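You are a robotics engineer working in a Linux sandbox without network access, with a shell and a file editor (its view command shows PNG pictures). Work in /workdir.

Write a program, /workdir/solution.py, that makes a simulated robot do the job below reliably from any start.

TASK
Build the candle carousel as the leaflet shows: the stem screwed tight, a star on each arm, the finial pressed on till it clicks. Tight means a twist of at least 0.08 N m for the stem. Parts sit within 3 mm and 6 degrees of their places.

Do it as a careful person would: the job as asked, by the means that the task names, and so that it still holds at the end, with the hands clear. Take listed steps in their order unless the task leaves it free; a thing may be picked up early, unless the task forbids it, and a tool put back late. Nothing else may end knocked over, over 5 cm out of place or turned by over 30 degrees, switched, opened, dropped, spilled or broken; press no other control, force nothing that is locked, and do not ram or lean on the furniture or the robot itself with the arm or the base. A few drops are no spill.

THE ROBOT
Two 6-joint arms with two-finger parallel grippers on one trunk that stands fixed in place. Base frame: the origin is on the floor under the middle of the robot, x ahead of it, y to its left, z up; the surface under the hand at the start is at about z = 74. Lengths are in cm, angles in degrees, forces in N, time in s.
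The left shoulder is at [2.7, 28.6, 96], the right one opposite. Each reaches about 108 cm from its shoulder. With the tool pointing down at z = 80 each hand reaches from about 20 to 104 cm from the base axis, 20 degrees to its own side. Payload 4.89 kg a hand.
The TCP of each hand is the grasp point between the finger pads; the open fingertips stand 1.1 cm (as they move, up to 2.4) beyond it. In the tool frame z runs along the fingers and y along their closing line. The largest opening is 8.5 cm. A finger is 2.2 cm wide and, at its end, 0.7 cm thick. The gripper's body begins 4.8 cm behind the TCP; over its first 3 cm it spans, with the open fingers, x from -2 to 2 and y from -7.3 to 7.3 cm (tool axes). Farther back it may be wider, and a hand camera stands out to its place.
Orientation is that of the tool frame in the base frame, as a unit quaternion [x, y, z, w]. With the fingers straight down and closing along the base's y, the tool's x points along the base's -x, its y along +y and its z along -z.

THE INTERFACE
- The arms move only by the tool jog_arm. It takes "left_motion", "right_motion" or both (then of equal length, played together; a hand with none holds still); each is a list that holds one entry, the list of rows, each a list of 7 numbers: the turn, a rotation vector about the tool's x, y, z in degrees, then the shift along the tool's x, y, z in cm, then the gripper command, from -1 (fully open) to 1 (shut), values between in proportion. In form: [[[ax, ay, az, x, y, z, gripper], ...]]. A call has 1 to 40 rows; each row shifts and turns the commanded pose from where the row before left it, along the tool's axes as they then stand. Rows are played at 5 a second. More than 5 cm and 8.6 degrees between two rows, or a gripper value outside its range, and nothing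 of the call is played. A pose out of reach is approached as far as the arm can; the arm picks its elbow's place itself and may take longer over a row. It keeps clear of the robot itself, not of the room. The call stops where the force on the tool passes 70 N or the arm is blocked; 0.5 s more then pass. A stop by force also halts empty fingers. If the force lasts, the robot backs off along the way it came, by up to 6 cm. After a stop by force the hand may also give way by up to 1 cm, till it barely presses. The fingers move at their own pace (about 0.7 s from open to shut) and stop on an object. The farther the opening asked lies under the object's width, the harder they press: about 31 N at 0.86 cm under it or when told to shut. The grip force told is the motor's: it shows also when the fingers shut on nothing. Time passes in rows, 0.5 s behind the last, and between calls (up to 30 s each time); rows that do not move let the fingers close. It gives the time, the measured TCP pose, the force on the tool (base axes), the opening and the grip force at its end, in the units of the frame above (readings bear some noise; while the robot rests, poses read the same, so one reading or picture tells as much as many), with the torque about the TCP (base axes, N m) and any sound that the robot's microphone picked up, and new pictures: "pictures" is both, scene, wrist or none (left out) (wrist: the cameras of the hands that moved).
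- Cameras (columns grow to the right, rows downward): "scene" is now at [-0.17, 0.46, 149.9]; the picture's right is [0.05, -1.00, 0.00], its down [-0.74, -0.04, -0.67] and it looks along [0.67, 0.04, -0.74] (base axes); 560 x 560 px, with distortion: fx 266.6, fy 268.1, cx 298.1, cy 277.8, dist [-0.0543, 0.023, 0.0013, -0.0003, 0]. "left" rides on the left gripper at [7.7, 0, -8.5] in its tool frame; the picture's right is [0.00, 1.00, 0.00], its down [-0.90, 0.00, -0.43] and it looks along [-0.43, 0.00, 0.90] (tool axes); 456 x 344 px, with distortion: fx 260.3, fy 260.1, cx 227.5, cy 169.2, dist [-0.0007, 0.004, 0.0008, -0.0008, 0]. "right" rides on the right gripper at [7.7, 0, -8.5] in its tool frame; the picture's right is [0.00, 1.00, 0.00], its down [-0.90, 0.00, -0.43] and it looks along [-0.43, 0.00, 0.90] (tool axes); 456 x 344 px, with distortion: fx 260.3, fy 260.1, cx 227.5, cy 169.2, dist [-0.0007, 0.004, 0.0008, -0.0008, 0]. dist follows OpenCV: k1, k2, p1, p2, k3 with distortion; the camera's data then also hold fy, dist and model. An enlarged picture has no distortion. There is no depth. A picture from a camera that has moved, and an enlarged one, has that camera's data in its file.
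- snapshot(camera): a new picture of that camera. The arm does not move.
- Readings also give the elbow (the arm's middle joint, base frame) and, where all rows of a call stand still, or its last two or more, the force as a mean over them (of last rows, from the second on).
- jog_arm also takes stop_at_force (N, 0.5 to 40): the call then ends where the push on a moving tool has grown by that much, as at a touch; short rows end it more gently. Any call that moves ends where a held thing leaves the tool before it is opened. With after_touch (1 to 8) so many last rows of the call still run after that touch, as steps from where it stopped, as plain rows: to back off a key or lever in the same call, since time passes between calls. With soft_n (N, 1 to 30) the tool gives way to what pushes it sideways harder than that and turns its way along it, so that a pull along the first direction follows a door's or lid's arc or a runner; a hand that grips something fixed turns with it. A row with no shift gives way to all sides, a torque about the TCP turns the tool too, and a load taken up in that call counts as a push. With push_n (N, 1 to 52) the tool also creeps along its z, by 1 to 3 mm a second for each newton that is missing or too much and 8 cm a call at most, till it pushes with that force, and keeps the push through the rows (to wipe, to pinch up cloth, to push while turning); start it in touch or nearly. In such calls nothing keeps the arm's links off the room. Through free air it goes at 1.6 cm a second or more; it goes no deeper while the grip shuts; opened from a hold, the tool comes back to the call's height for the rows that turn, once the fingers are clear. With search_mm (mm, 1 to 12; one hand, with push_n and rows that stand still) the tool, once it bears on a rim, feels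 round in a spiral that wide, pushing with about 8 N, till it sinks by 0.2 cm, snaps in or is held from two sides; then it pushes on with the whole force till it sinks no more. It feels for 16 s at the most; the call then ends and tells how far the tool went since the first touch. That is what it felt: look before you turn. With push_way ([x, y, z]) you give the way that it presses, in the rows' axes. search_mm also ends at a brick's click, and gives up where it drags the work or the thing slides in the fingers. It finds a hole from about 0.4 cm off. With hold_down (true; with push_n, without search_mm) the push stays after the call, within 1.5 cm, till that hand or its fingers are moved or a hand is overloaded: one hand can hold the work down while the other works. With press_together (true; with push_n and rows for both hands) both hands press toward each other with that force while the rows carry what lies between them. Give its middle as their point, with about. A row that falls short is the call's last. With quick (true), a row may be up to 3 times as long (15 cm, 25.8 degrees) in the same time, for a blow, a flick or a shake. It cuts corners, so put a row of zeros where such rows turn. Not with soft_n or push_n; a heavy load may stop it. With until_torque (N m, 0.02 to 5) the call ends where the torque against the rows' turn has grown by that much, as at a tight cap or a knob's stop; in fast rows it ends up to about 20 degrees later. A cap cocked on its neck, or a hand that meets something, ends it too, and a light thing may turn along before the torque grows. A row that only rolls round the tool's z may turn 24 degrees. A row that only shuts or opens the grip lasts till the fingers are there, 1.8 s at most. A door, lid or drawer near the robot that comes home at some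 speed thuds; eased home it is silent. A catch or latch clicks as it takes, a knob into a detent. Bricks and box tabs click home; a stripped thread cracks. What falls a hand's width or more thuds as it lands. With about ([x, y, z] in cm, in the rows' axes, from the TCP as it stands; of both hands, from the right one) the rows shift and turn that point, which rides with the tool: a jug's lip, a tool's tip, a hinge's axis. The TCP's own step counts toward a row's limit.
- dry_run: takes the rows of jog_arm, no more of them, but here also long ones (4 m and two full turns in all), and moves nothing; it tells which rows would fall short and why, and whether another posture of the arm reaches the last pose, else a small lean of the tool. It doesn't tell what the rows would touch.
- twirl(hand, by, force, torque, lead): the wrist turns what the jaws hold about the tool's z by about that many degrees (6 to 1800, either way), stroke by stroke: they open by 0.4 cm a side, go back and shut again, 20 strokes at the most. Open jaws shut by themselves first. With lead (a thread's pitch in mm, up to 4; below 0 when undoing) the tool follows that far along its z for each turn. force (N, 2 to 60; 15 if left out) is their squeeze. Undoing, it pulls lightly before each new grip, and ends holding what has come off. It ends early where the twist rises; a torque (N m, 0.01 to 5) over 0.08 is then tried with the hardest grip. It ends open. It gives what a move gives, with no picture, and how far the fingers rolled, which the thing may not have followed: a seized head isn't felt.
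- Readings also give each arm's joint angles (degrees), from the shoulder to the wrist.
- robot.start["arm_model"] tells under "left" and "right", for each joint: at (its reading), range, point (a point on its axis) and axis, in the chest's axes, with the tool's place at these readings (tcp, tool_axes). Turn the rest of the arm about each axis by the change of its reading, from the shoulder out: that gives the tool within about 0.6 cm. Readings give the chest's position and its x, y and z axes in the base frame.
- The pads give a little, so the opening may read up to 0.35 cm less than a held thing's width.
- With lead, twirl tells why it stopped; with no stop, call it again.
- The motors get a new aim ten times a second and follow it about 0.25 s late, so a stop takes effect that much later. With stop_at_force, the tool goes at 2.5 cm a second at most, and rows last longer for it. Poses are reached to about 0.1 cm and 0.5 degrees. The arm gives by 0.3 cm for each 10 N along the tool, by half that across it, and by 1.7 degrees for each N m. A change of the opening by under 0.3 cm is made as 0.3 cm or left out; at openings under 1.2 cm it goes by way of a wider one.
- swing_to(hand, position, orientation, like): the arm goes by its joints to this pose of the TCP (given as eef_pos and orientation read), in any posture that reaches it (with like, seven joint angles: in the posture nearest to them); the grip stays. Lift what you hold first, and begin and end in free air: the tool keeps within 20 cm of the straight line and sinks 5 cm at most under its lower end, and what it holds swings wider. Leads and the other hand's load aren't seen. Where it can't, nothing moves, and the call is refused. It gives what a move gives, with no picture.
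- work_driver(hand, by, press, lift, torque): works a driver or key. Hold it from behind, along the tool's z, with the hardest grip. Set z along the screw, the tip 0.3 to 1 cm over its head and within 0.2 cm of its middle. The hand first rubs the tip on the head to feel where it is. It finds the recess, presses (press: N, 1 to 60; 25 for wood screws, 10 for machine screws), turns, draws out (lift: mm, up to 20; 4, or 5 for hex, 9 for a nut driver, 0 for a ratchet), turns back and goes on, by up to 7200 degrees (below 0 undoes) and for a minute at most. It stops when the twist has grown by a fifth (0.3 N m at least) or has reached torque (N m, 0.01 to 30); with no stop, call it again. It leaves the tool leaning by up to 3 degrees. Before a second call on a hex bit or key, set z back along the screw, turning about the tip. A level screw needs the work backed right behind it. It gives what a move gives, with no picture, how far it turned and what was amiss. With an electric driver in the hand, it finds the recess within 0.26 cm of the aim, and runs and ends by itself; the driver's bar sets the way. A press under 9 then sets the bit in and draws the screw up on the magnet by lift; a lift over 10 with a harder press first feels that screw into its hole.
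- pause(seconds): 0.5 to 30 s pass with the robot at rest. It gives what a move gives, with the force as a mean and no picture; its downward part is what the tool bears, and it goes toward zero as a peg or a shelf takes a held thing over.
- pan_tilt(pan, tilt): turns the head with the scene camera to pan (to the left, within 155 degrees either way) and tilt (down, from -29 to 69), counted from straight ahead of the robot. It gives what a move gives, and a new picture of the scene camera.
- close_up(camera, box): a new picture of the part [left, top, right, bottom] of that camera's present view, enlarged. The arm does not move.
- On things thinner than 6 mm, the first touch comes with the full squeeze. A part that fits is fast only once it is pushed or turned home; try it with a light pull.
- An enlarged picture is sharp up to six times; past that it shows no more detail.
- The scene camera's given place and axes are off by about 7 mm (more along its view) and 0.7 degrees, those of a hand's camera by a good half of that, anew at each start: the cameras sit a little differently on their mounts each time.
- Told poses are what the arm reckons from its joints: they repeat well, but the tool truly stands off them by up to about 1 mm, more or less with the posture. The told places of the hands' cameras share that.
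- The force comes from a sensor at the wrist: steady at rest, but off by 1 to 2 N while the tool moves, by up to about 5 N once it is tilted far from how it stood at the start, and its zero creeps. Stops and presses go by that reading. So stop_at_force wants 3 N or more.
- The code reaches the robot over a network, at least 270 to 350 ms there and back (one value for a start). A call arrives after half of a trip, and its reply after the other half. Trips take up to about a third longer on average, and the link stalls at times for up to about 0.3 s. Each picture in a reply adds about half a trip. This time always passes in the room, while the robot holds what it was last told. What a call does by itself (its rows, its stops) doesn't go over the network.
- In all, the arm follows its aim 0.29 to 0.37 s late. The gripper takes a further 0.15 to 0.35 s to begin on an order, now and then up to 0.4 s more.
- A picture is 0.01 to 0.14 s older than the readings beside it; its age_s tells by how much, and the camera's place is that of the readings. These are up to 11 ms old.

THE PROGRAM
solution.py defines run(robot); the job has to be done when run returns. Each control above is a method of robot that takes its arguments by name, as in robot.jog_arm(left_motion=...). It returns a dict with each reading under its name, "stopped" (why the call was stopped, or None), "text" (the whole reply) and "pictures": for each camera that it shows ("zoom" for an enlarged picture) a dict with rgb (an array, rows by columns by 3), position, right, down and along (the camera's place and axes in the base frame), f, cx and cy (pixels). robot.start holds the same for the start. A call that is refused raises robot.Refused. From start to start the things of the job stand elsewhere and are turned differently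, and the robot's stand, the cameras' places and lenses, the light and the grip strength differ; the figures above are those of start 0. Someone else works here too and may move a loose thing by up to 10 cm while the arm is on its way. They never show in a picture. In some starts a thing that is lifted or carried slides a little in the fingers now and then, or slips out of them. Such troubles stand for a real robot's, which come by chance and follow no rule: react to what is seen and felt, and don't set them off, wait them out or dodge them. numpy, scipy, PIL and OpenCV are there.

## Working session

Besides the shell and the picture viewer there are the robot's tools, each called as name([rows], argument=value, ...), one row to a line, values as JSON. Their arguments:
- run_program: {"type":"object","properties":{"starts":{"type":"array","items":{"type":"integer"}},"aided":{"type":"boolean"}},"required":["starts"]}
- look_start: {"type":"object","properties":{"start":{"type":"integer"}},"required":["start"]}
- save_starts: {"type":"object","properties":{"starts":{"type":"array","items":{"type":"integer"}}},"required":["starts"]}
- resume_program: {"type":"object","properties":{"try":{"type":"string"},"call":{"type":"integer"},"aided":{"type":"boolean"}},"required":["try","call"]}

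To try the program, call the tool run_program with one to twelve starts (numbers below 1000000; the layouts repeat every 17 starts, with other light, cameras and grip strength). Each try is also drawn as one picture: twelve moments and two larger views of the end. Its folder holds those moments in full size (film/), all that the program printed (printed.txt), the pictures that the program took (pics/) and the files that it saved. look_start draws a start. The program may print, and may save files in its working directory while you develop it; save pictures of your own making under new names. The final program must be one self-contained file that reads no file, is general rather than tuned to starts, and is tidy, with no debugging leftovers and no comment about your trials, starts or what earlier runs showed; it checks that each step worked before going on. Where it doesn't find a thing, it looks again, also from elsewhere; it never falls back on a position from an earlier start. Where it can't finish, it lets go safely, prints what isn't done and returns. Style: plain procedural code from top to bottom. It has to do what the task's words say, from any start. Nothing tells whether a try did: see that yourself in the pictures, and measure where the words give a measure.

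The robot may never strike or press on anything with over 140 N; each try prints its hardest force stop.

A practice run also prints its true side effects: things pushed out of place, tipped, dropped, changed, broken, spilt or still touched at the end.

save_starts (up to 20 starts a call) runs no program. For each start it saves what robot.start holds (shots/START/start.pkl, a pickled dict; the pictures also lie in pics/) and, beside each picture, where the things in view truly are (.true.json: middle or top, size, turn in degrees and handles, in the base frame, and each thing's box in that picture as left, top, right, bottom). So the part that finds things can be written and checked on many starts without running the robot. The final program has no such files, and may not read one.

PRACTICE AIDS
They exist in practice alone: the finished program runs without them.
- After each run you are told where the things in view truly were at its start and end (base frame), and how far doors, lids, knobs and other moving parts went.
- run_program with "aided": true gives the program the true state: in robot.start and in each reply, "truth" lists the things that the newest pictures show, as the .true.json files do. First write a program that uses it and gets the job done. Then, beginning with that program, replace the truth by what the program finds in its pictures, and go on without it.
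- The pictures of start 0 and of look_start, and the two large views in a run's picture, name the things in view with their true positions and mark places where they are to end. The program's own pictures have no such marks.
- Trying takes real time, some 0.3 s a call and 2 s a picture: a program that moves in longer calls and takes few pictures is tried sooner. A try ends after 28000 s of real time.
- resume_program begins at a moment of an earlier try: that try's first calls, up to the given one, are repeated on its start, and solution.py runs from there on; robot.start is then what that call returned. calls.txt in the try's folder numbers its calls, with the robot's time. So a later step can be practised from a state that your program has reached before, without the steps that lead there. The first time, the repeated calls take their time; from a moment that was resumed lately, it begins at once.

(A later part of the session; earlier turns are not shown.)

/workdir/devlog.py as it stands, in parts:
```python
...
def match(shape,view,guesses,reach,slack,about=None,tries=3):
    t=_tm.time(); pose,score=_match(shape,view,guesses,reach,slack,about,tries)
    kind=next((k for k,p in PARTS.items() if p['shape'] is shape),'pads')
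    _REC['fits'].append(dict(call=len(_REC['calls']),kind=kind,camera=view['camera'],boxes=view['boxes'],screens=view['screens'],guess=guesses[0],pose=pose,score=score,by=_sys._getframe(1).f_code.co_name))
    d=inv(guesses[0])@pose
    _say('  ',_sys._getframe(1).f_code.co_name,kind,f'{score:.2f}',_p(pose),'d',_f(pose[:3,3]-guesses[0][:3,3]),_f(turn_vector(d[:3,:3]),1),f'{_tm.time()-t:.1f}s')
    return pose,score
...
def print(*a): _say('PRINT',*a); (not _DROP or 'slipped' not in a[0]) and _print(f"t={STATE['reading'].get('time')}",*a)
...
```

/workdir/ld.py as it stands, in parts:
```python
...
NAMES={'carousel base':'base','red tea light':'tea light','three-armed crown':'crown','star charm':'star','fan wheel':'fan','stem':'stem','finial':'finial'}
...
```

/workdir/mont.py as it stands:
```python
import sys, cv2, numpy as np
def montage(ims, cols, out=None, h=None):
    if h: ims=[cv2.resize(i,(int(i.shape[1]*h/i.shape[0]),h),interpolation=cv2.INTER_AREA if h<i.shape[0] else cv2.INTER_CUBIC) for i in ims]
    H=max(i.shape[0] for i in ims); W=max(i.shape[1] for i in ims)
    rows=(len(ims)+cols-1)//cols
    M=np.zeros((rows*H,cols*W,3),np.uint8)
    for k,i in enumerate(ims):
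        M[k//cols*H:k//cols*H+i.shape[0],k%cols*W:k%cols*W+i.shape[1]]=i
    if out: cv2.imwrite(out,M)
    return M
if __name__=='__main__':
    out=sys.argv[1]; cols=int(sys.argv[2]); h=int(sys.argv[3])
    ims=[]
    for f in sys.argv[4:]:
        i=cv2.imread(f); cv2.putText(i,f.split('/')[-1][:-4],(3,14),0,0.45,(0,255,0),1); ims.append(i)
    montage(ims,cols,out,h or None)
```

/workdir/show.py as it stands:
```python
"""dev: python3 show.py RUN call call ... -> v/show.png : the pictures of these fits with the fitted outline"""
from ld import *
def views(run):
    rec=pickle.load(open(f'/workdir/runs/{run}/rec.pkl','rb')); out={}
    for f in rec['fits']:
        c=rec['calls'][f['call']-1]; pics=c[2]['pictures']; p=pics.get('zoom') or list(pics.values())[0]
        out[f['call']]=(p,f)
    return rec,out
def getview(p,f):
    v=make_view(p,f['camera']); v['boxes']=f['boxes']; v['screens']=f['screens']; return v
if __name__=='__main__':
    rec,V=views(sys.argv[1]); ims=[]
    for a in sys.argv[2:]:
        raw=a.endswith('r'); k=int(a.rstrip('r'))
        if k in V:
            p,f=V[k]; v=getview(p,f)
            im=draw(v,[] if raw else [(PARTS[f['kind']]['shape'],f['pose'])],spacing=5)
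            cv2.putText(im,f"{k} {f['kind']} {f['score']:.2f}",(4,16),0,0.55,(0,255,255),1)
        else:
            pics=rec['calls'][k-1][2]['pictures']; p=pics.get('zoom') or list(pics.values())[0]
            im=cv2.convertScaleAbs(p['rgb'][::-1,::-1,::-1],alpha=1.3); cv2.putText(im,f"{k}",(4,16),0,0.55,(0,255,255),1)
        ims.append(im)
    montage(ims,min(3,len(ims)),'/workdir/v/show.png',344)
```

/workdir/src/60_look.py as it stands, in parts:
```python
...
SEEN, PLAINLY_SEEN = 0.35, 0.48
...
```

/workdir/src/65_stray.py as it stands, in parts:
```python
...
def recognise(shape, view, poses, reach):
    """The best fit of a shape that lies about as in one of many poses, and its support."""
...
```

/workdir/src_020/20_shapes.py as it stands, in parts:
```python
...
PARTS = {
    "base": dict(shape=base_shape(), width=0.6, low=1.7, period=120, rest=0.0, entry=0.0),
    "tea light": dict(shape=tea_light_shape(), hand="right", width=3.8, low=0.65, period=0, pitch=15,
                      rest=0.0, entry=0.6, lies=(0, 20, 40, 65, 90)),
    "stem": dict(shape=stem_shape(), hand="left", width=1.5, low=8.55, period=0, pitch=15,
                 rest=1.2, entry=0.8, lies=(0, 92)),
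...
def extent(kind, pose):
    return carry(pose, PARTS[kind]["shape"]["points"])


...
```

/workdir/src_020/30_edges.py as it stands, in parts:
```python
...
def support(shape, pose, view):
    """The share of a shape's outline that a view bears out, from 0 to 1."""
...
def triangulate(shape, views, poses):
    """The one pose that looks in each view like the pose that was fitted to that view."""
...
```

View /workdir/v/show.png

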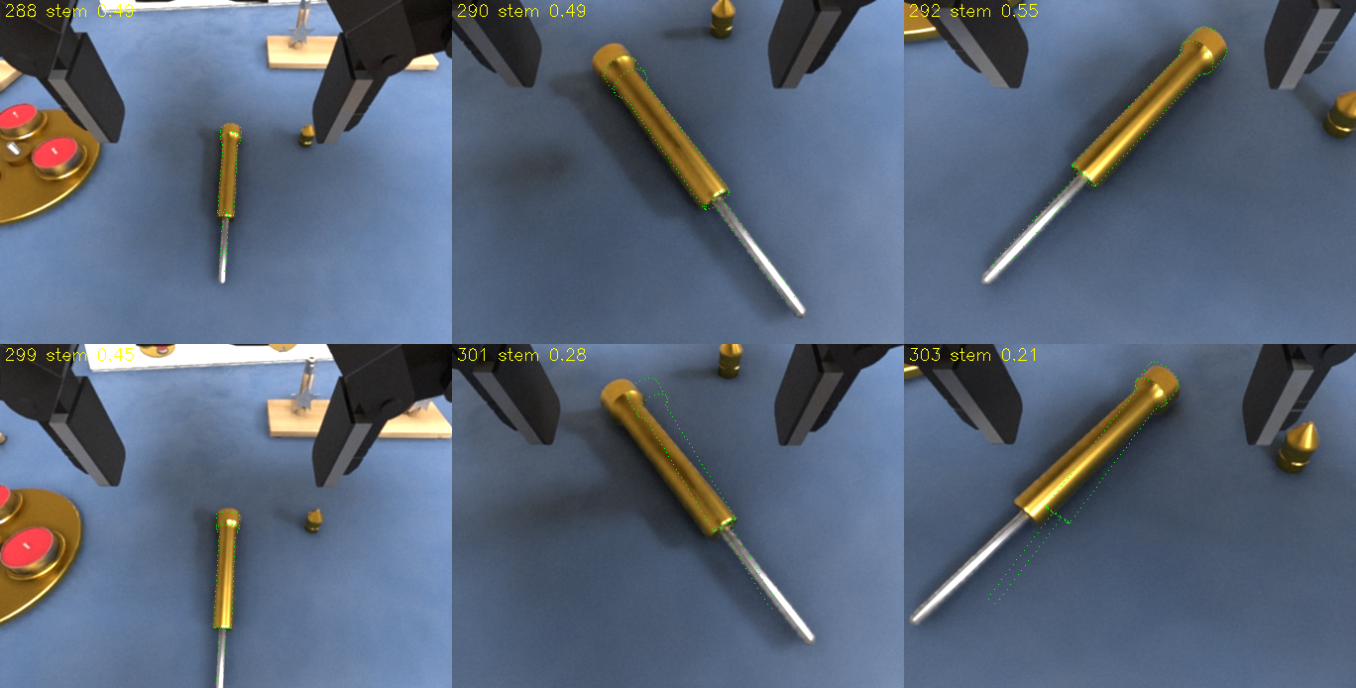

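```bash
cd /workdir && cat > t_three.py <<'E'
"""dev: replay three-view searches"""
from show import *
import ld
from multiprocessing import Pool
def cases(run):
    rec,V=views(run); F=rec['fits']; out=[]
    for i,f in enumerate(F[:-5]):
        if f['by']=='recognise' and F[i+1]['by']=='recognise' and all(g['by']=='search_place' for g in F[i+2:i+6]):
            ks=[f['call'],F[i+2]['call'],F[i+3]['call']]
            tr=[t for t in rec['calls'][ks[2]-1][2].get('truth',[]) if NAMES.get(t['name'])==f['kind']]
            out.append((run,ks[0],f['kind'],F[i+2]['guess'],[(V[k][0],V[k][1]) for k in ks[1:]],[np.array(t['centre']) for t in tr]))
    return out
def finish(shape,vs,fits):
    slack=[1,1,1,4,4,5]
    for v in vs: fits.append(match(shape,v,fits[-1:],1.0,slack)[0])
    pose=triangulate(shape,vs,fits[-2:])
    return pose,min(support(shape,pose,v) for v in vs),min(support(shape,f,v) for f,v in zip(fits[-2:],vs))
def one(c):
    run,k,kind,p0,pv,tr=c; shape=PARTS[kind]['shape']; reach=5.0 if kind in("stem","crown","fan") else 3.0
    vs=[getview(p,f) for p,f in pv]; res=[]
    for mode in (0,1):
        fits=[p0]; t=time.time()
        for v in vs: fits.append(recognise(shape,v,fits[-1:],reach/2)[0] if mode else match(shape,v,fits[-1:],reach/2,[1,1,1,4,4,5])[0])
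        pose,a,b=finish(shape,vs,fits); P=extent(kind,pose); mid=(P.max(0)+P.min(0))/2
        res.append((a>SEEN or b>PLAINLY_SEEN,a,b,min([norm(mid-x) for x in tr],default=99),time.time()-t))
    return run,k,kind,res
if __name__=='__main__':
    C=[c for pat in sys.argv[1:] for d in sorted(glob.glob(f'runs/{pat}_start*')) for c in cases(d[5:])]
    cv2.setNumThreads(1)
    R=Pool(2).map(one,C,1); pickle.dump(R,open('three.pkl','wb'))
    print(len(R),'accepted',[sum(r[3][m][0] for r in R) for m in (0,1)],'time',[np.mean([r[3][m][4] for r in R]) for m in (0,1)])
    for run,k,kind,res in R:
        if res[0][0]!=res[1][0] or abs(res[0][1]-res[1][1])>0.1: print(run,k,kind,*[f"{int(o)} {a:.2f} {b:.2f} e{e:.1f} |" for o,a,b,e,t in res])
E
OMP_NUM_THREADS=1 timeout 570 python3 t_three.py 023 022
```

```text
76 accepted [46, 52] time [np.float64(1.3610506653785706), np.float64(7.5706403192720915)]
023_start6 221 stem 0 0.27 0.28 e0.5 | 0 0.17 0.22 e0.7 |
023_start6 274 stem 1 0.52 0.60 e0.5 | 0 0.21 0.22 e0.6 |
023_start6 288 stem 0 0.25 0.31 e0.6 | 1 0.46 0.53 e0.5 |
023_start6 299 stem 0 0.13 0.21 e1.1 | 1 0.48 0.53 e0.4 |
023_start6 323 stem 0 0.23 0.30 e0.6 | 1 0.49 0.54 e0.4 |
023_start6 343 stem 0 0.25 0.21 e0.5 | 1 0.51 0.52 e0.4 |
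023_start6 363 stem 0 0.15 0.24 e1.4 | 1 0.51 0.48 e0.4 |
023_start8 189 stem 1 0.55 0.61 e0.6 | 1 0.43 0.43 e1.0 |
022_start15 64 tea light 0 0.20 0.22 e12.4 | 0 0.00 0.00 e15.6 |
022_start2 129 stem 0 0.19 0.18 e2.0 | 1 0.45 0.51 e0.6 |
022_start2 135 stem 0 0.08 0.10 e5.1 | 1 0.43 0.52 e0.6 |
022_start2 177 stem 0 0.23 0.31 e7.5 | 1 0.43 0.51 e1.8 |
022_start6 90 tea light 0 0.16 0.00 e5.3 | 0 0.00 0.28 e5.1 |
022_start6 178 stem 0 0.16 0.15 e1.2 | 1 0.51 0.54 e0.3 |
022_start7 69 tea light 1 0.03 0.53 e16.7 | 0 0.00 0.00 e18.2 |
022_start7 86 tea light 1 0.01 0.62 e15.3 | 0 0.00 0.00 e16.3 |
022_start7 107 tea light 0 0.19 0.26 e14.8 | 0 0.00 0.00 e17.6 |
```

```bash
cd /workdir && ls && cat mk.sh && wc -l src/*.py && cat src/00_head.py src/10_geom.py src/20_shapes.py
```

```text
P0.pkl
P1.pkl
P2.pkl
P3.pkl
P4.pkl
cal1.pkl
cal1.py
d2.py
d3.py
d4.py
d5.py
d6.py
d7.py
dev_survey.py
devlog.py
dims.py
dv.py
ed.py
ld.py
lg.sh
lib0.py
lib1.py
mk.sh
mont.py
o0.txt
o1.txt
old
pics
rec12.pkl
runs
search_set.pkl
shots
show.py
solution.py
src
src_015
src_020
start0
t_arm.py
t_bias.py
t_chg.py
t_cl.py
t_drops.py
t_fb.py
t_fb2.py
t_fb3.py
t_fin.py
t_foot.py
t_free.py
t_grasp.py
t_hop.py
t_kin.py
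t_load.py
t_mkset.py
t_ml.py
t_nat.py
t_plank.py
t_put.py
t_re.py
t_roll.py
t_s2.py
t_s3.py
t_s4.py
t_sb.py
t_scores.py
t_search.py
t_seat.py
t_survey.py
t_three.py
t_truth.py
t_two.py
t_two2.py
three.pkl
v
#!/bin/sh
# dev build: sources + logging wrapper;  "./mk.sh final" leaves the wrapper out; "./mk.sh drop 'star=2,stem=1'" forces drops
cd /workdir
python3 -c "
import glob
open('solution.py','w').write('\n\n\n'.join(open(f).read().strip('\n') for f in sorted(glob.glob('src/*.py')))+'\n')"
if [ "$1" != final ]; then sed "s/_DROP=dict(%s)/_DROP=dict($2)/" devlog.py >> solution.py; fi; python3 -c "import solution"
   27 src/00_head.py
   73 src/10_geom.py
  147 src/20_shapes.py
  215 src/30_edges.py
   98 src/40_colour.py
  280 src/50_arms.py
  222 src/60_look.py
  112 src/65_stray.py
  306 src/70_handle.py
  248 src/80_job.py
 1728 total
"""Build the candle carousel in the order of its leaflet.

Things are spotted by colour in wide pictures of the hand cameras and then measured by
matching their outlines to enlarged pictures. Lengths are in cm, angles in degrees,
and a pose is a 4 x 4 matrix in the robot's base frame.
"""

from contextlib import suppress
from itertools import product

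import cv2
import numpy as np
from numpy.linalg import inv, norm
from scipy.spatial.transform import Rotation

HANDS = ("left", "right")
TABLE = 74.0
UP = np.array([0.0, 0.0, 1.0])

# What the program knows as it goes: the robot, its last reading, and where things are.
STATE = {}


class Setback(Exception):
    """A step did not work out."""


# ---------------------------------------------------------------- geometry


def turn(vector):
    """The rotation matrix of a rotation vector."""
    return Rotation.from_rotvec(vector, degrees=True).as_matrix()


def turn_vector(axes):
    return Rotation.from_matrix(axes).as_rotvec(degrees=True)


def frame(place=(0, 0, 0), axes=np.eye(3)):
    pose = np.eye(4)
    pose[:3, :3], pose[:3, 3] = axes, place
    return pose


def upright(place, yaw=0.0):
    return frame(place, turn([0, 0, yaw]))


def spun(pose, yaw):
    """A pose turned about its own z."""
    return pose @ upright((0, 0, 0), yaw)


def shifted(pose, shift):
    return frame(pose[:3, 3] + shift, pose[:3, :3])


def moved(pose, about, change):
    """A pose shifted by change[:3] and turned by change[3:], both in the frame about."""
    return about @ frame(change[:3], turn(change[3:])) @ inv(about) @ pose


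def carry(pose, points):
    return np.asarray(points, float) @ pose[:3, :3].T + pose[:3, 3]


def heading(angle):
    return np.array([np.cos(np.radians(angle)), np.sin(np.radians(angle)), 0.0])


def azimuth(vector):
    return float(np.degrees(np.arctan2(vector[1], vector[0])))


def yaw_of(pose):
    return azimuth(pose[:3, 0])


def tilt_of(pose):
    return float(np.degrees(np.arccos(np.clip(pose[2, 2], -1, 1))))


def wrap(angle, period=360.0):
    return (angle + period / 2) % period - period / 2


def flat_distance(a, b):
    return float(np.hypot(a[0] - b[0], a[1] - b[1]))


def first(option):
    return option[0]


def spread(reach, step):
    """Evenly spaced values from -reach to reach, the smallest first."""
    return sorted(np.arange(-(reach // step), reach // step + 1) * step, key=abs)


# ---------------------------------------------------------------- the shapes of the parts
# A shape stands on its origin. Its edges are rings (x, y, z, radius), the sides of round
# walls (x, y, z0, r0, z1, r1) and lines; solids (x, y, inner, outer, z0, z1) hide edges.


def lathe(profile, x=0.0, y=0.0, smooth=()):
    """A round piece from its (radius, height) corners; the smooth ones show no ring."""
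    sides = [(r0, z0, r1, z1) for (r0, z0), (r1, z1) in zip(profile, profile[1:]) if z1 > z0]
    return {"rings": [(x, y, z, r) for k, (r, z) in enumerate(profile) if k not in smooth],
            "walls": [(x, y, z0, r0, z1, r1) for r0, z0, r1, z1 in sides if z1 - z0 > 0.15],
            "solids": [(x, y, 0, min(r0, r1), z0, z1) for r0, z0, r1, z1 in sides]}


def polyline(corners):
    return {"lines": list(zip(corners, corners[1:]))}


def join(*pieces):
    """One shape out of several pieces, with a cloud of points that marks its extent."""
    shape = {key: [item for piece in pieces for item in piece.get(key, ())]
             for key in ("rings", "walls", "lines", "solids")}
    points = [r * heading(angle) + [x, y, z] for x, y, z, r in shape["rings"] for angle in range(0, 360, 45)]
    points += [end for line in shape["lines"] for end in line]
    points += [(x, y, z) for x, y, z0, _, z1, _ in shape["walls"] for z in np.arange(z1, z0, -1.5)]
    shape["points"] = np.array(points)
    shape["middle"] = shape["points"].mean(axis=0)
    return shape


def base_shape():
    pieces = [lathe([(7.17, 0.23), (7.17, 0.77), (7.06, 0.9)]), lathe([(1.3, 0.9), (1.2, 1.6)]),
              lathe([(0.3, 1.6), (0.3, 2.5), (0.17, 2.7)], smooth=(1,))]
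    for x, y, _ in (cup[:3, 3] for cup in CUPS):
        corners = [(0.9, 2.31), (1.42, 2.31), (1.49, 2.25), (1.49, 1.985), (0.9, 1.98)]
        pieces.append({"rings": [(x, y, z, r) for z, r in corners], "solids": [(x, y, 1.97, 2.3, 0.8, 1.47)]})
    return join(*pieces)


def tea_light_shape():
    return join(lathe([(1.9, 0), (1.9, 1.5), (1.835, 1.5)]))


def stem_shape():
    return join(lathe([(1.09, 0), (1.09, 1.29), (0.738, 1.9), (0.738, 9.95), (0.69, 10)], smooth=(2,)),
                lathe([(0.245, 10), (0.245, 14.9), (0.13, 15.1)], smooth=(1, 2)))


def crown_shape():
    pieces = [lathe([(0.8, 0), (0.8, 1.735), (0.74, 1.8), (0.295, 1.8)])]
    for pin in PINS:
        x, y, _ = pin[:3, 3]
        pieces += [lathe([(0.595, 0), (0.595, 0.32)], x, y),
                   lathe([(0.2, 0.32), (0.2, 1.28), (0.07, 1.5)], x, y, smooth=(1, 2))]
        pieces += [polyline(carry(pin, [(-5.6, side, -0.02), (-0.6, side, -0.02)])) for side in (-0.22, 0.22)]
    return join(*pieces)


def star_shape():
    """The sleeve with the star hanging on its +x side."""
    corners = [(0.92, radius * np.sin(angle), radius * np.cos(angle) - 2.72)
               for angle, radius in zip(np.radians(np.arange(36, 360, 36)), [0.79, 1.8] * 5)]
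    strap = [(0.14, 1.01), (0.14, -1.3)], [(-0.14, -1.3), (-0.14, 1.01), (0.14, 1.01)]
    ends = [[(0.92, y, z) for y, z in side] for side in strap]
    return join(lathe([(0.62, 0), (0.62, 1.34), (0.56, 1.4), (0.25, 1.4)]), polyline(ends[0] + corners + ends[1]))


def fan_shape():
    blade = [(0.8, 0.215), (4.3, 1.14), (4.8, 0.55), (4.8, -0.55), (4.3, -1.14), (0.8, -0.215)]
    blade = [(along, across, 0.674 + 0.45 * across) for along, across in blade]
    return join(lathe([(0.8, 0.9), (0.8, 2.335), (0.74, 2.4), (0.295, 2.4)], smooth=(0,)),
                *[polyline(carry(upright((0, 0, 0), yaw), blade)) for yaw in range(0, 360, 45)])


def finial_shape():
    return join(lathe([(0.69, 0), (0.69, 0.67)]),
                lathe([(0.68, 0.73), (0.72, 1.66), (0.445, 2.03), (0.075, 2.58)], smooth=(1, 2)))


def fingertip(gap):
    """How far the fingertips stand beyond the TCP at an opening."""
    return float(np.sqrt(5.749 ** 2 - (gap / 2 - 0.57) ** 2) - 3.32)


def pad_shape(gap, side):
    """The edges of one finger pad in the tool frame, as its hand's camera sees them."""
    tip = fingertip(gap)
    face, front, back = (side * (gap / 2 + depth) for depth in (-0.019, 0.158, 0.66))
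    return join({"lines": [((1.1, front, tip - 0.6), (1.1, front, tip - 2.9)),
                           ((1.1, back, tip - 0.6), (1.1, back, tip - 2.9)),
                           ((1.1, front, tip - 3.7), (1.1, back, tip - 3.7)),
                           ((1.05, front, tip - 0.22), (1.05, back, tip - 0.22)),
                           ((-1.055, face, tip - 0.6), (-1.055, face, tip - 3.2)),
                           ((0.5, face, tip), (-0.5, face, tip))]})


# The seats of the tea lights on the base, and of the stars on the crown.
CUPS = [upright(4.4 * heading(yaw) + 0.9 * UP, yaw) for yaw in (0, 120, 240)]
PINS = [upright(6.4 * heading(yaw) + 0.32 * UP, yaw) for yaw in (0, 120, 240)]

# For each kind of part: the hand that takes it, its width in the fingers, the height on it
# of the pads' lowest corner, after what turn it looks the same (period; 0 if it is round) and
# fits again (pitch), how high over the table it waits, how far it slides onto its seat, and
# at what tilts it can lie.
PARTS = {
    "base": dict(shape=base_shape(), width=0.6, low=1.7, period=120, rest=0.0, entry=0.0),
    "tea light": dict(shape=tea_light_shape(), hand="right", width=3.8, low=0.65, period=0, pitch=15,
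                      rest=0.0, entry=0.6, lies=(0, 20, 40, 65, 90)),
    "stem": dict(shape=stem_shape(), hand="left", width=1.5, low=8.55, period=0, pitch=15,
                 rest=1.2, entry=0.8, lies=(0, 92)),
    "crown": dict(shape=crown_shape(), hand="left", width=1.6, low=0.6, period=120, pitch=120,
                  rest=1.2, entry=5.1, lies=(0,)),
    "star": dict(shape=star_shape(), hand="right", width=1.24, low=0.25, period=360, pitch=360,
                 rest=6.3, entry=1.6, lies=(68, 92)),
    "fan": dict(shape=fan_shape(), hand="left", width=1.6, low=1.25, period=45, pitch=15,
                rest=1.2, entry=3.3, lies=(0,), shade=[(0, 0, 0, 4.8, 0.4, 0.95)]),
    "finial": dict(shape=finial_shape(), hand="right", width=1.46, low=0.3, period=0, pitch=15,
                   rest=0.0, entry=0.7, lies=(0, 90)),
    "board": dict(shape=join(lathe([(2.0, 0), (2.0, 1.2)])), rest=0.0),
    "post": dict(shape=join(lathe([(0.6, 1.2), (0.6, 7.3)])), rest=0.0),
}


# Where a lying part can be gripped at need: a point on it, across (0) or along (90) it, the
# width there, and how much that grip is to be avoided.
SPANS = {"tea light": [((0, 0, 0.75), 0, 3.8, 0), ((0, 0, 0.75), 90, 1.5, 2)],
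         "stem": [((0, 0, level), 0, 1.5, level / 4) for level in range(3, 10)],
         "star": [((0, 0, 0.7), 0, 1.24, 0), ((0.5, 0, -1.4), 90, 5.6, 2.5), ((0.92, 0, -2.16), 0, 3.42, 6)],
         "finial": [((0, 0, 0.9), 0, 1.46, 0), ((0, 0, 1.3), 90, 2.6, 2)]}


def board(pose, length):
    """A board that runs along the y of a pose, as two rows of small round pieces."""
    return [("board", pose @ frame((x, y, 0))) for x in (-1.7, 1.7) for y in np.linspace(-1, 1, 11) * (length / 2 - 1.6)]


def extent(kind, pose):
    return carry(pose, PARTS[kind]["shape"]["points"])


def middle_of(kind, pose):
    return carry(pose, PARTS[kind]["shape"]["middle"])


def is_lying(pose):
    return tilt_of(pose) > 25
```

```bash
cd /workdir && cat src/30_edges.py src/40_colour.py
```

```text
# ---------------------------------------------------------------- matching shapes to pictures


def make_view(picture, camera):
    """A picture with its camera's pose, its colour gradients and what blocks its sight."""
    rgb = picture["rgb"].astype(np.float32)
    grey = rgb.mean(axis=2)
    planes = np.dstack([grey, 0.7 * (rgb[..., 0] - rgb[..., 2]), 0.7 * (rgb[..., 0] - rgb[..., 1])])
    planes = cv2.GaussianBlur(planes, (0, 0), 1.0)
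    scale = 8 * (cv2.GaussianBlur(grey, (0, 0), 8) + 25)[..., None]
    return {"rgb": rgb, "camera": camera, "f": picture["f"], "middle": np.array([picture["cx"], picture["cy"]]),
            "gx": cv2.Sobel(planes, cv2.CV_32F, 1, 0) / scale, "gy": cv2.Sobel(planes, cv2.CV_32F, 0, 1) / scale,
            "boxes": [], "screens": [], "searched": False}


def project(view, points):
    local = (np.asarray(points, float) - view["camera"][:3, 3]) @ view["camera"][:3, :3]
    return view["middle"] + view["f"] * local[..., :2] / np.maximum(local[..., 2:], 0.5)


def sample(image, pixels):
    pixels = pixels.astype(np.float32)
    return cv2.remap(image, pixels[..., 0], pixels[..., 1], cv2.INTER_LINEAR)


def behind_solids(points, eye, pose, solids):
    """Which points the solids of a shape at this pose hide from the eye."""
    x, y, inner, outer, low, high = np.array(solids, float).reshape(-1, 6).T[:, :, None]
    points, eye = carry(inv(pose), points), carry(inv(pose), eye)
    px, py, (dx, dy, dz) = points[:, 0] - x, points[:, 1] - y, (eye - points + 1e-9).T

    def stretch_within(radius):
        a, b = dx ** 2 + dy ** 2, px * dx + py * dy
        root = np.sqrt(np.maximum(b ** 2 - a * (px ** 2 + py ** 2 - radius ** 2), 0))
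        return (-b - root) / a, (-b + root) / a

    faces = (low + 0.012 - points[:, 2]) / dz, (high - 0.012 - points[:, 2]) / dz
    wall, hole = stretch_within(outer - 0.012), stretch_within(inner)
    enter = np.maximum(np.maximum(np.minimum(*faces), wall[0]), 0.003)
    leave = np.minimum(np.minimum(np.maximum(*faces), wall[1]), 1.0)
    return ((enter < leave) & ((enter < hole[0]) | (leave > hole[1]))).any(axis=0)


def behind_boxes(points, eye, pose, boxes):
    """Which points these boxes, each two opposite corners in the frame pose, hide from the eye."""
    points, eye = carry(inv(pose), points), carry(inv(pose), eye)
    faces = (np.array(boxes)[:, :, None] - points) / (eye - points + 1e-9)
    enter, leave = faces.min(axis=1).max(axis=-1), faces.max(axis=1).min(axis=-1)
    return (np.maximum(enter, 0.003) < np.minimum(leave, 1.0)).any(axis=0)


def outline(shape, pose, view, spacing=5.0):
    """The visible edges of a shape: points in its own frame, their pixels and their normals."""
    eye = carry(inv(pose), view["camera"][:3, 3])
    step = spacing * norm(eye - shape["middle"]) / view["f"]
    points, ways, lines = [], [], list(shape["lines"])
    for x, y, z, radius in shape["rings"]:
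        count = max(6, int(2 * np.pi * radius / step))
        angles = np.arange(count) * 2 * np.pi / count
        cos, sin = np.cos(angles), np.sin(angles)
        points.append(np.column_stack([x + radius * cos, y + radius * sin, z + 0 * cos]))
        ways.append(np.column_stack([-sin, cos, 0 * cos]))
    for x, y, z0, r0, z1, r1 in shape["walls"]:
        cosine = (r0 + (r1 - r0) * (eye[2] - z0) / (z1 - z0)) / max(flat_distance(eye, (x, y)), 1e-6)
        for side in (-1, 1) if abs(cosine) < 1 else ():
            out = heading(azimuth(eye - [x, y, 0]) + side * np.degrees(np.arccos(cosine)))
            lines.append((r0 * out + [x, y, z0], r1 * out + [x, y, z1]))
    for start, end in lines:
        along = np.subtract(end, start)
        count = max(1, int(norm(along) / step))
        points.append(start + np.outer((np.arange(count) + 0.5) / count, along))
        ways.append(np.tile(along / norm(along), (count, 1)))
    points, ways = np.vstack(points), np.vstack(ways)
    placed, eye = carry(pose, points), view["camera"][:3, 3]
    pixels = project(view, placed)
    tangents = project(view, carry(pose, points + 0.01 * ways)) - pixels
    normals = tangents[:, ::-1] * [-1, 1] / (norm(tangents, axis=1, keepdims=True) + 1e-9)
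    keep = ((pixels > 4) & (pixels < np.array(view["rgb"].shape[1::-1]) - 5)).all(axis=1)
    for where, solids in [(pose, shape["solids"])] + view["screens"]:
        keep[keep] = ~behind_solids(placed[keep], eye, where, solids)
    for where, boxes in view["boxes"]:
        keep[keep] = ~behind_boxes(placed[keep], eye, where, boxes)
    if view["searched"]:
        # Edges that fall together count once.
        once = np.unique(np.round(pixels[keep] / spacing) @ [1, 1000], return_index=True)[1]
        keep = np.flatnonzero(keep)[once]
    return points[keep], pixels[keep], normals[keep]


def edge_strength(gx, gy, nx, ny):
    """How fast the colour changes along a normal, and how much faster than across it."""
    along, across = norm(gx * nx + gy * ny, axis=-1), norm(gy * nx - gx * ny, axis=-1)
    return along, np.maximum(along - across - 0.004, 0)


def nearest_edges(view, pixels, normals, reach):
    """For each outline point the offset along its normal to the likeliest edge, and its weight."""
    offsets = np.arange(-2.5 * reach - 1, 2.5 * reach + 1.01, 0.5 if reach < 3 else 1.0)
    spots = pixels[:, None] + normals[:, None] * offsets[:, None]
    tangents = (normals[:, ::-1] * [1, -1])[:, None]
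    gx, gy = (sum(sample(view[key], spots + k * tangents) for k in (-1.5, 0, 1.5)) / 3 for key in ("gx", "gy"))
    along, clear = edge_strength(gx, gy, normals[:, :1, None], normals[:, 1:, None])
    before, here, after = along[:, :-2], along[:, 1:-1], along[:, 2:]
    weights = ((here >= before) & (here > after)) * (clear / (clear + 0.02))[:, 1:-1]
    fine = 0.5 * (offsets[1] - offsets[0]) * (after - before) / np.maximum(2 * here - before - after, 1e-9)
    best = np.argmax(weights * np.exp(-0.5 * (offsets[1:-1] / reach) ** 2), axis=1)
    rows = np.arange(len(pixels))
    return offsets[1:-1][best] + np.clip(fine[rows, best], -1, 1), weights[rows, best]


def doubt(view):
    """How many edge points count as missing; in a search a little piece of an outline proves nothing."""
    return 30 if view["searched"] else 10


def support(shape, pose, view):
    """The share of a shape's outline that a view bears out, from 0 to 1."""
    _, pixels, normals = outline(shape, pose, view)
    if len(pixels) == 0:
        return 0.0
    offsets, weights = nearest_edges(view, pixels, normals, 1.2)
    return float(np.sum(weights * np.exp(-0.5 * (offsets / 1.2) ** 2)) / (len(pixels) + doubt(view)))


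def refine(pairs, prior, about, slack, start=None, reaches=(5, 3.5, 2.5, 1.7, 1.2, 1.2)):
    """Fit one pose to (shape, view) pairs, beginning at the prior or at another start.

    slack tells how far the pose may be off the prior along and about the axes of the frame about."""
    slack = np.maximum(np.array(slack, float), 1e-4)
    offset = np.eye(4) if start is None else inv(about) @ start @ inv(prior) @ about
    change = np.concatenate([offset[:3, 3], turn_vector(offset[:3, :3])])
    for reach in reaches:
        pose = moved(prior, about, change)
        nudged = [moved(prior, about, change + 0.01 * unit) for unit in np.eye(6)]
        slopes, offsets, weights = [np.zeros((0, 6))], [[]], [[]]
        for shape, view in pairs:
            points, pixels, normals = outline(shape, pose, view, 3.0 + 1.5 * reach)
            if len(points) >= 10:
                offset, weight = nearest_edges(view, pixels, normals, reach)
                slopes.append(np.column_stack([((project(view, carry(other, points)) - pixels) * normals).sum(axis=1)
                                               for other in nudged]) / 0.01)
                offsets.append(offset)
                weights.append(weight * min(1.0, 100 / len(points)))
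        slopes, offsets, weights = np.vstack(slopes), np.concatenate(offsets), np.concatenate(weights)
        step = np.zeros(6)
        for _ in range(6):
            trust = weights / (1 + ((offsets - slopes @ step) / (0.7 * reach)) ** 2) ** 2
            step = np.linalg.solve((slopes.T * trust) @ slopes + np.diag(slack ** -2),
                                   slopes.T @ (trust * offsets) - change / slack ** 2)
        change = change + step
    return moved(prior, about, change)


def coarse_edges(view):
    """For each of twelve directions a half-size, padded map of where such edges are."""
    if "coarse" not in view:
        view["coarse"] = []
        for angle in np.arange(12) * np.pi / 12:
            clear = edge_strength(view["gx"], view["gy"], float(np.cos(angle)), float(np.sin(angle)))[1]
            strong = cv2.dilate(cv2.blur(clear / (clear + 0.03), (2, 2)), np.ones((4, 4), np.uint8))[::2, ::2]
            view["coarse"].append(np.pad(cv2.blur(strong, (2, 2)) - 0.6 * cv2.blur(strong, (13, 13)), 120))
    return view["coarse"]


def best_slide(shape, pose, view, reach):
    """How well a shape fits when slid across the view by up to reach, and that slide."""
    camera, maps = view["camera"], coarse_edges(view)
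    pixel = 2 * (carry(pose, shape["middle"]) - camera[:3, 3]) @ camera[:3, 2] / view["f"]
    span = int(np.clip(reach / pixel, 1, 120))
    _, pixels, normals = outline(shape, pose, view, 10.0)
    ways = np.round(np.arctan2(normals[:, 1], normals[:, 0]) * 12 / np.pi).astype(int) % 12
    total = np.zeros((2 * span + 1, 2 * span + 1), np.float32)
    for (u, v), way in zip(np.round(pixels / 2).astype(int) + 120, ways):
        total += maps[way][v - span:v + span + 1, u - span:u + span + 1]
    _, score, _, spot = cv2.minMaxLoc(total)
    return score / (len(pixels) + doubt(view)), camera[:3, :2] @ (np.array(spot) - span) * pixel


def match(shape, view, guesses, reach, slack, about=None, tries=3):
    """The pose near one of the guesses that a view bears out best, and its support.

    slack holds in the frame about on the shape; without one, in upright axes at its middle."""
    def pivot(pose):
        return frame(carry(pose, shape["middle"])) if about is None else pose @ about

    def fit(guess, start):
        pose = refine([(shape, view)], guess, pivot(guess), slack, start)
        return support(shape, pose, view), pose, guess

    slides = sorted(((*best_slide(shape, guess, view, reach), guess) for guess in guesses), key=first, reverse=True)
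    best = max([fit(guesses[0], None)] + [fit(guess, shifted(guess, shift)) for _, shift, guess in slides[:tries]],
               key=first)
    # A fit that rests on part of the outline only is shaken loose by small turns.
    for hop in np.diag([0, 0, 0, 3, 3, 5] * (np.array(slack) > 2))[3:]:
        for sign in (1, -1) if hop.any() and best[0] > 0.25 else ():
            best = max(best, fit(best[2], moved(best[1], pivot(best[1]), sign * hop)), key=first)
    return best[1], best[0]


def triangulate(shape, views, poses):
    """The one pose that looks in each view like the pose that was fitted to that view."""
    weights, pulls = 0, 0
    for view, pose in zip(views, poses):
        eye = view["camera"][:3, 3]
        rays = carry(pose, shape["points"]) - eye
        rays /= norm(rays, axis=1, keepdims=True)
        across = np.eye(3) - rays[:, :, None] * rays[:, None, :]
        weights, pulls = weights + across, pulls + across @ eye
    points = np.linalg.solve(weights, pulls[..., None])[..., 0]
    middle = points.mean(axis=0)
    axes = Rotation.align_vectors(points - middle, shape["points"] - shape["middle"])[0].as_matrix()
    pose = frame(middle - axes @ shape["middle"], axes)
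    return refine([(shape, view) for view in views], pose, frame(middle), [0.3, 0.3, 0.3, 3, 3, 3])


# ---------------------------------------------------------------- spotting things by colour
# A chart is the table seen from above, at some height, in cells of CELL cm.

CELL = 0.4
CHART = np.stack(np.meshgrid(np.arange(50, 112, CELL), np.arange(-66, 60, CELL), indexing="ij"), axis=-1)


def colours(view):
    """How much each pixel looks like each material."""
    red, green, blue = np.moveaxis(np.log(cv2.GaussianBlur(view["rgb"], (0, 0), 0.7) + 4), 2, 0)
    ruddy, yellow = red - green, green - blue

    def rising(value, low, high):
        return np.clip((value - low) / (high - low), 0, 1)

    table = rising(-ruddy - yellow, 0.12, 0.26)
    return {"table": table, "other": 1 - table,
            "wax": rising(ruddy, 0.45, 0.75) * rising(-yellow, -0.4, -0.25),
            "brass": rising(yellow, 0.42, 0.68),
            "warm": rising(yellow, 0.0, 0.35),
            "wood": rising(yellow, 0.1, 0.24) * rising(-yellow, -0.7, -0.55)}


def chart(view, material, height):
    if (material, height) not in view["charts"]:
        places = np.dstack([CHART, np.full(CHART.shape[:2], TABLE + height)])
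        view["charts"][material, height] = sample(view["colours"][material], project(view, places))
    return view["charts"][material, height]


def blank(image, pixels):
    """Set an image to zero round some pixels and between them."""
    hull = cv2.convexHull(np.round(np.clip(pixels, -2000, 2000)).astype(np.int32))
    cv2.fillConvexPoly(image, hull, 0)
    cv2.polylines(image, [hull], True, 0, 5)


def paint_out(views, points):
    """Take a thing that has been found out of the views, so that it is not taken for another."""
    for view in views:
        for material in ("wax", "brass", "warm"):
            blank(view["colours"][material], project(view, points))
        view["charts"] = {}


def circle(radius, height, angles=range(0, 360, 30)):
    return [radius * heading(angle) + height * UP for angle in angles]


def patterns():
    """For each thing groups of (weight, material, points) that add up to about 1 where it stands."""
    plank = [(x, y, 0.7) for x in (-3, 0, 3) for y in np.linspace(-10.4, 10.4, 8)]
    border = [(x, y, 0.7) for x in (-4.6, 4.6) for y in range(-9, 10, 6)] + [(0, y, 0.7) for y in (-12, 12)] * 4
    arms = [point for radius in np.arange(0.5, 6.6, 0.75) for point in circle(radius, 1.5, (0, 120, 240))]
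    gaps = [point for radius in (2, 4, 6) for point in circle(radius, 1.5, (25, 95, 145, 215, 265, 335))]
    shaft = [point for height in (1.5, 3, 5, 7, 9, 10.8) for point in circle(0.3, height, (90, 270))]
    beside = [point for height in (3, 5, 7, 9, 10.8) for point in circle(1.8, height, (90, 270))]
    return {
        "base": [(1, "brass", circle(6.8, 0.5) + circle(3, 0.5, range(0, 360, 60))), (-1, "brass", circle(8.0, 0.5))],
        "tea light": [(1, "wax", circle(1.3, 1.4)), (-1, "wax", circle(2.5, 1.4))],
        "stem": [(0.6, "brass", shaft), (-0.6, "brass", beside),
                 (0.5, "brass", circle(0.8, 1.5)), (-0.5, "brass", circle(1.8, 1.5))],
        "crown": [(1, "brass", arms), (-1, "brass", gaps)],
        "fan": [(1.2, "brass", circle(2, 1.8) + circle(4.2, 1.8, range(0, 360, 20))), (-1.2, "brass", circle(5.6, 1.8))],
        "finial": [(1, "warm", circle(0.3, 0.6, (90, 270)) + circle(0.3, 1.4, (90, 270))),
                   (-1.5, "other", circle(2.2, 1.0) + circle(3.0, 1.0))],
        "stand": [(1, "wood", plank), (-1, "brass", plank), (-1, "warm", border)],
    }


def spot(views, pattern, yaws, allowed):
    """The likeliest pose on the table of a pattern among the allowed cells, or None."""
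    best = (0.3, None)
    for view in views:
        for yaw in yaws:
            score = np.zeros(CHART.shape[:2], np.float32)
            for weight, material, points in pattern:
                for x, y, height in np.array(points) @ turn([0, 0, yaw]).T:
                    cells = -round(x / CELL), -round(y / CELL)
                    score += weight / len(points) * np.roll(chart(view, material, round(height, 1)), cells, (0, 1))
            _, top, _, (column, row) = cv2.minMaxLoc(cv2.GaussianBlur(score, (0, 0), 0.5) * allowed)
            if top > best[0]:
                best = (top, upright([*CHART[row, column], TABLE], yaw))
    return best[1]


def bare_table(views):
    """The cells where some view shows the bare table."""
    return cv2.medianBlur(np.max([chart(view, "table", 0.0) for view in views], axis=0), 3) > 0.5


def table_top(views):
    """The cells well inside the table top, with the gaps closed that things on it leave."""
    disc = cv2.getStructuringElement(cv2.MORPH_ELLIPSE, (61, 61))
    closed = cv2.morphologyEx(np.pad(bare_table(views), 35).astype(np.uint8), cv2.MORPH_CLOSE, disc)
    return cv2.erode(closed, np.ones((5, 5), np.uint8))[35:-35, 35:-35]
```

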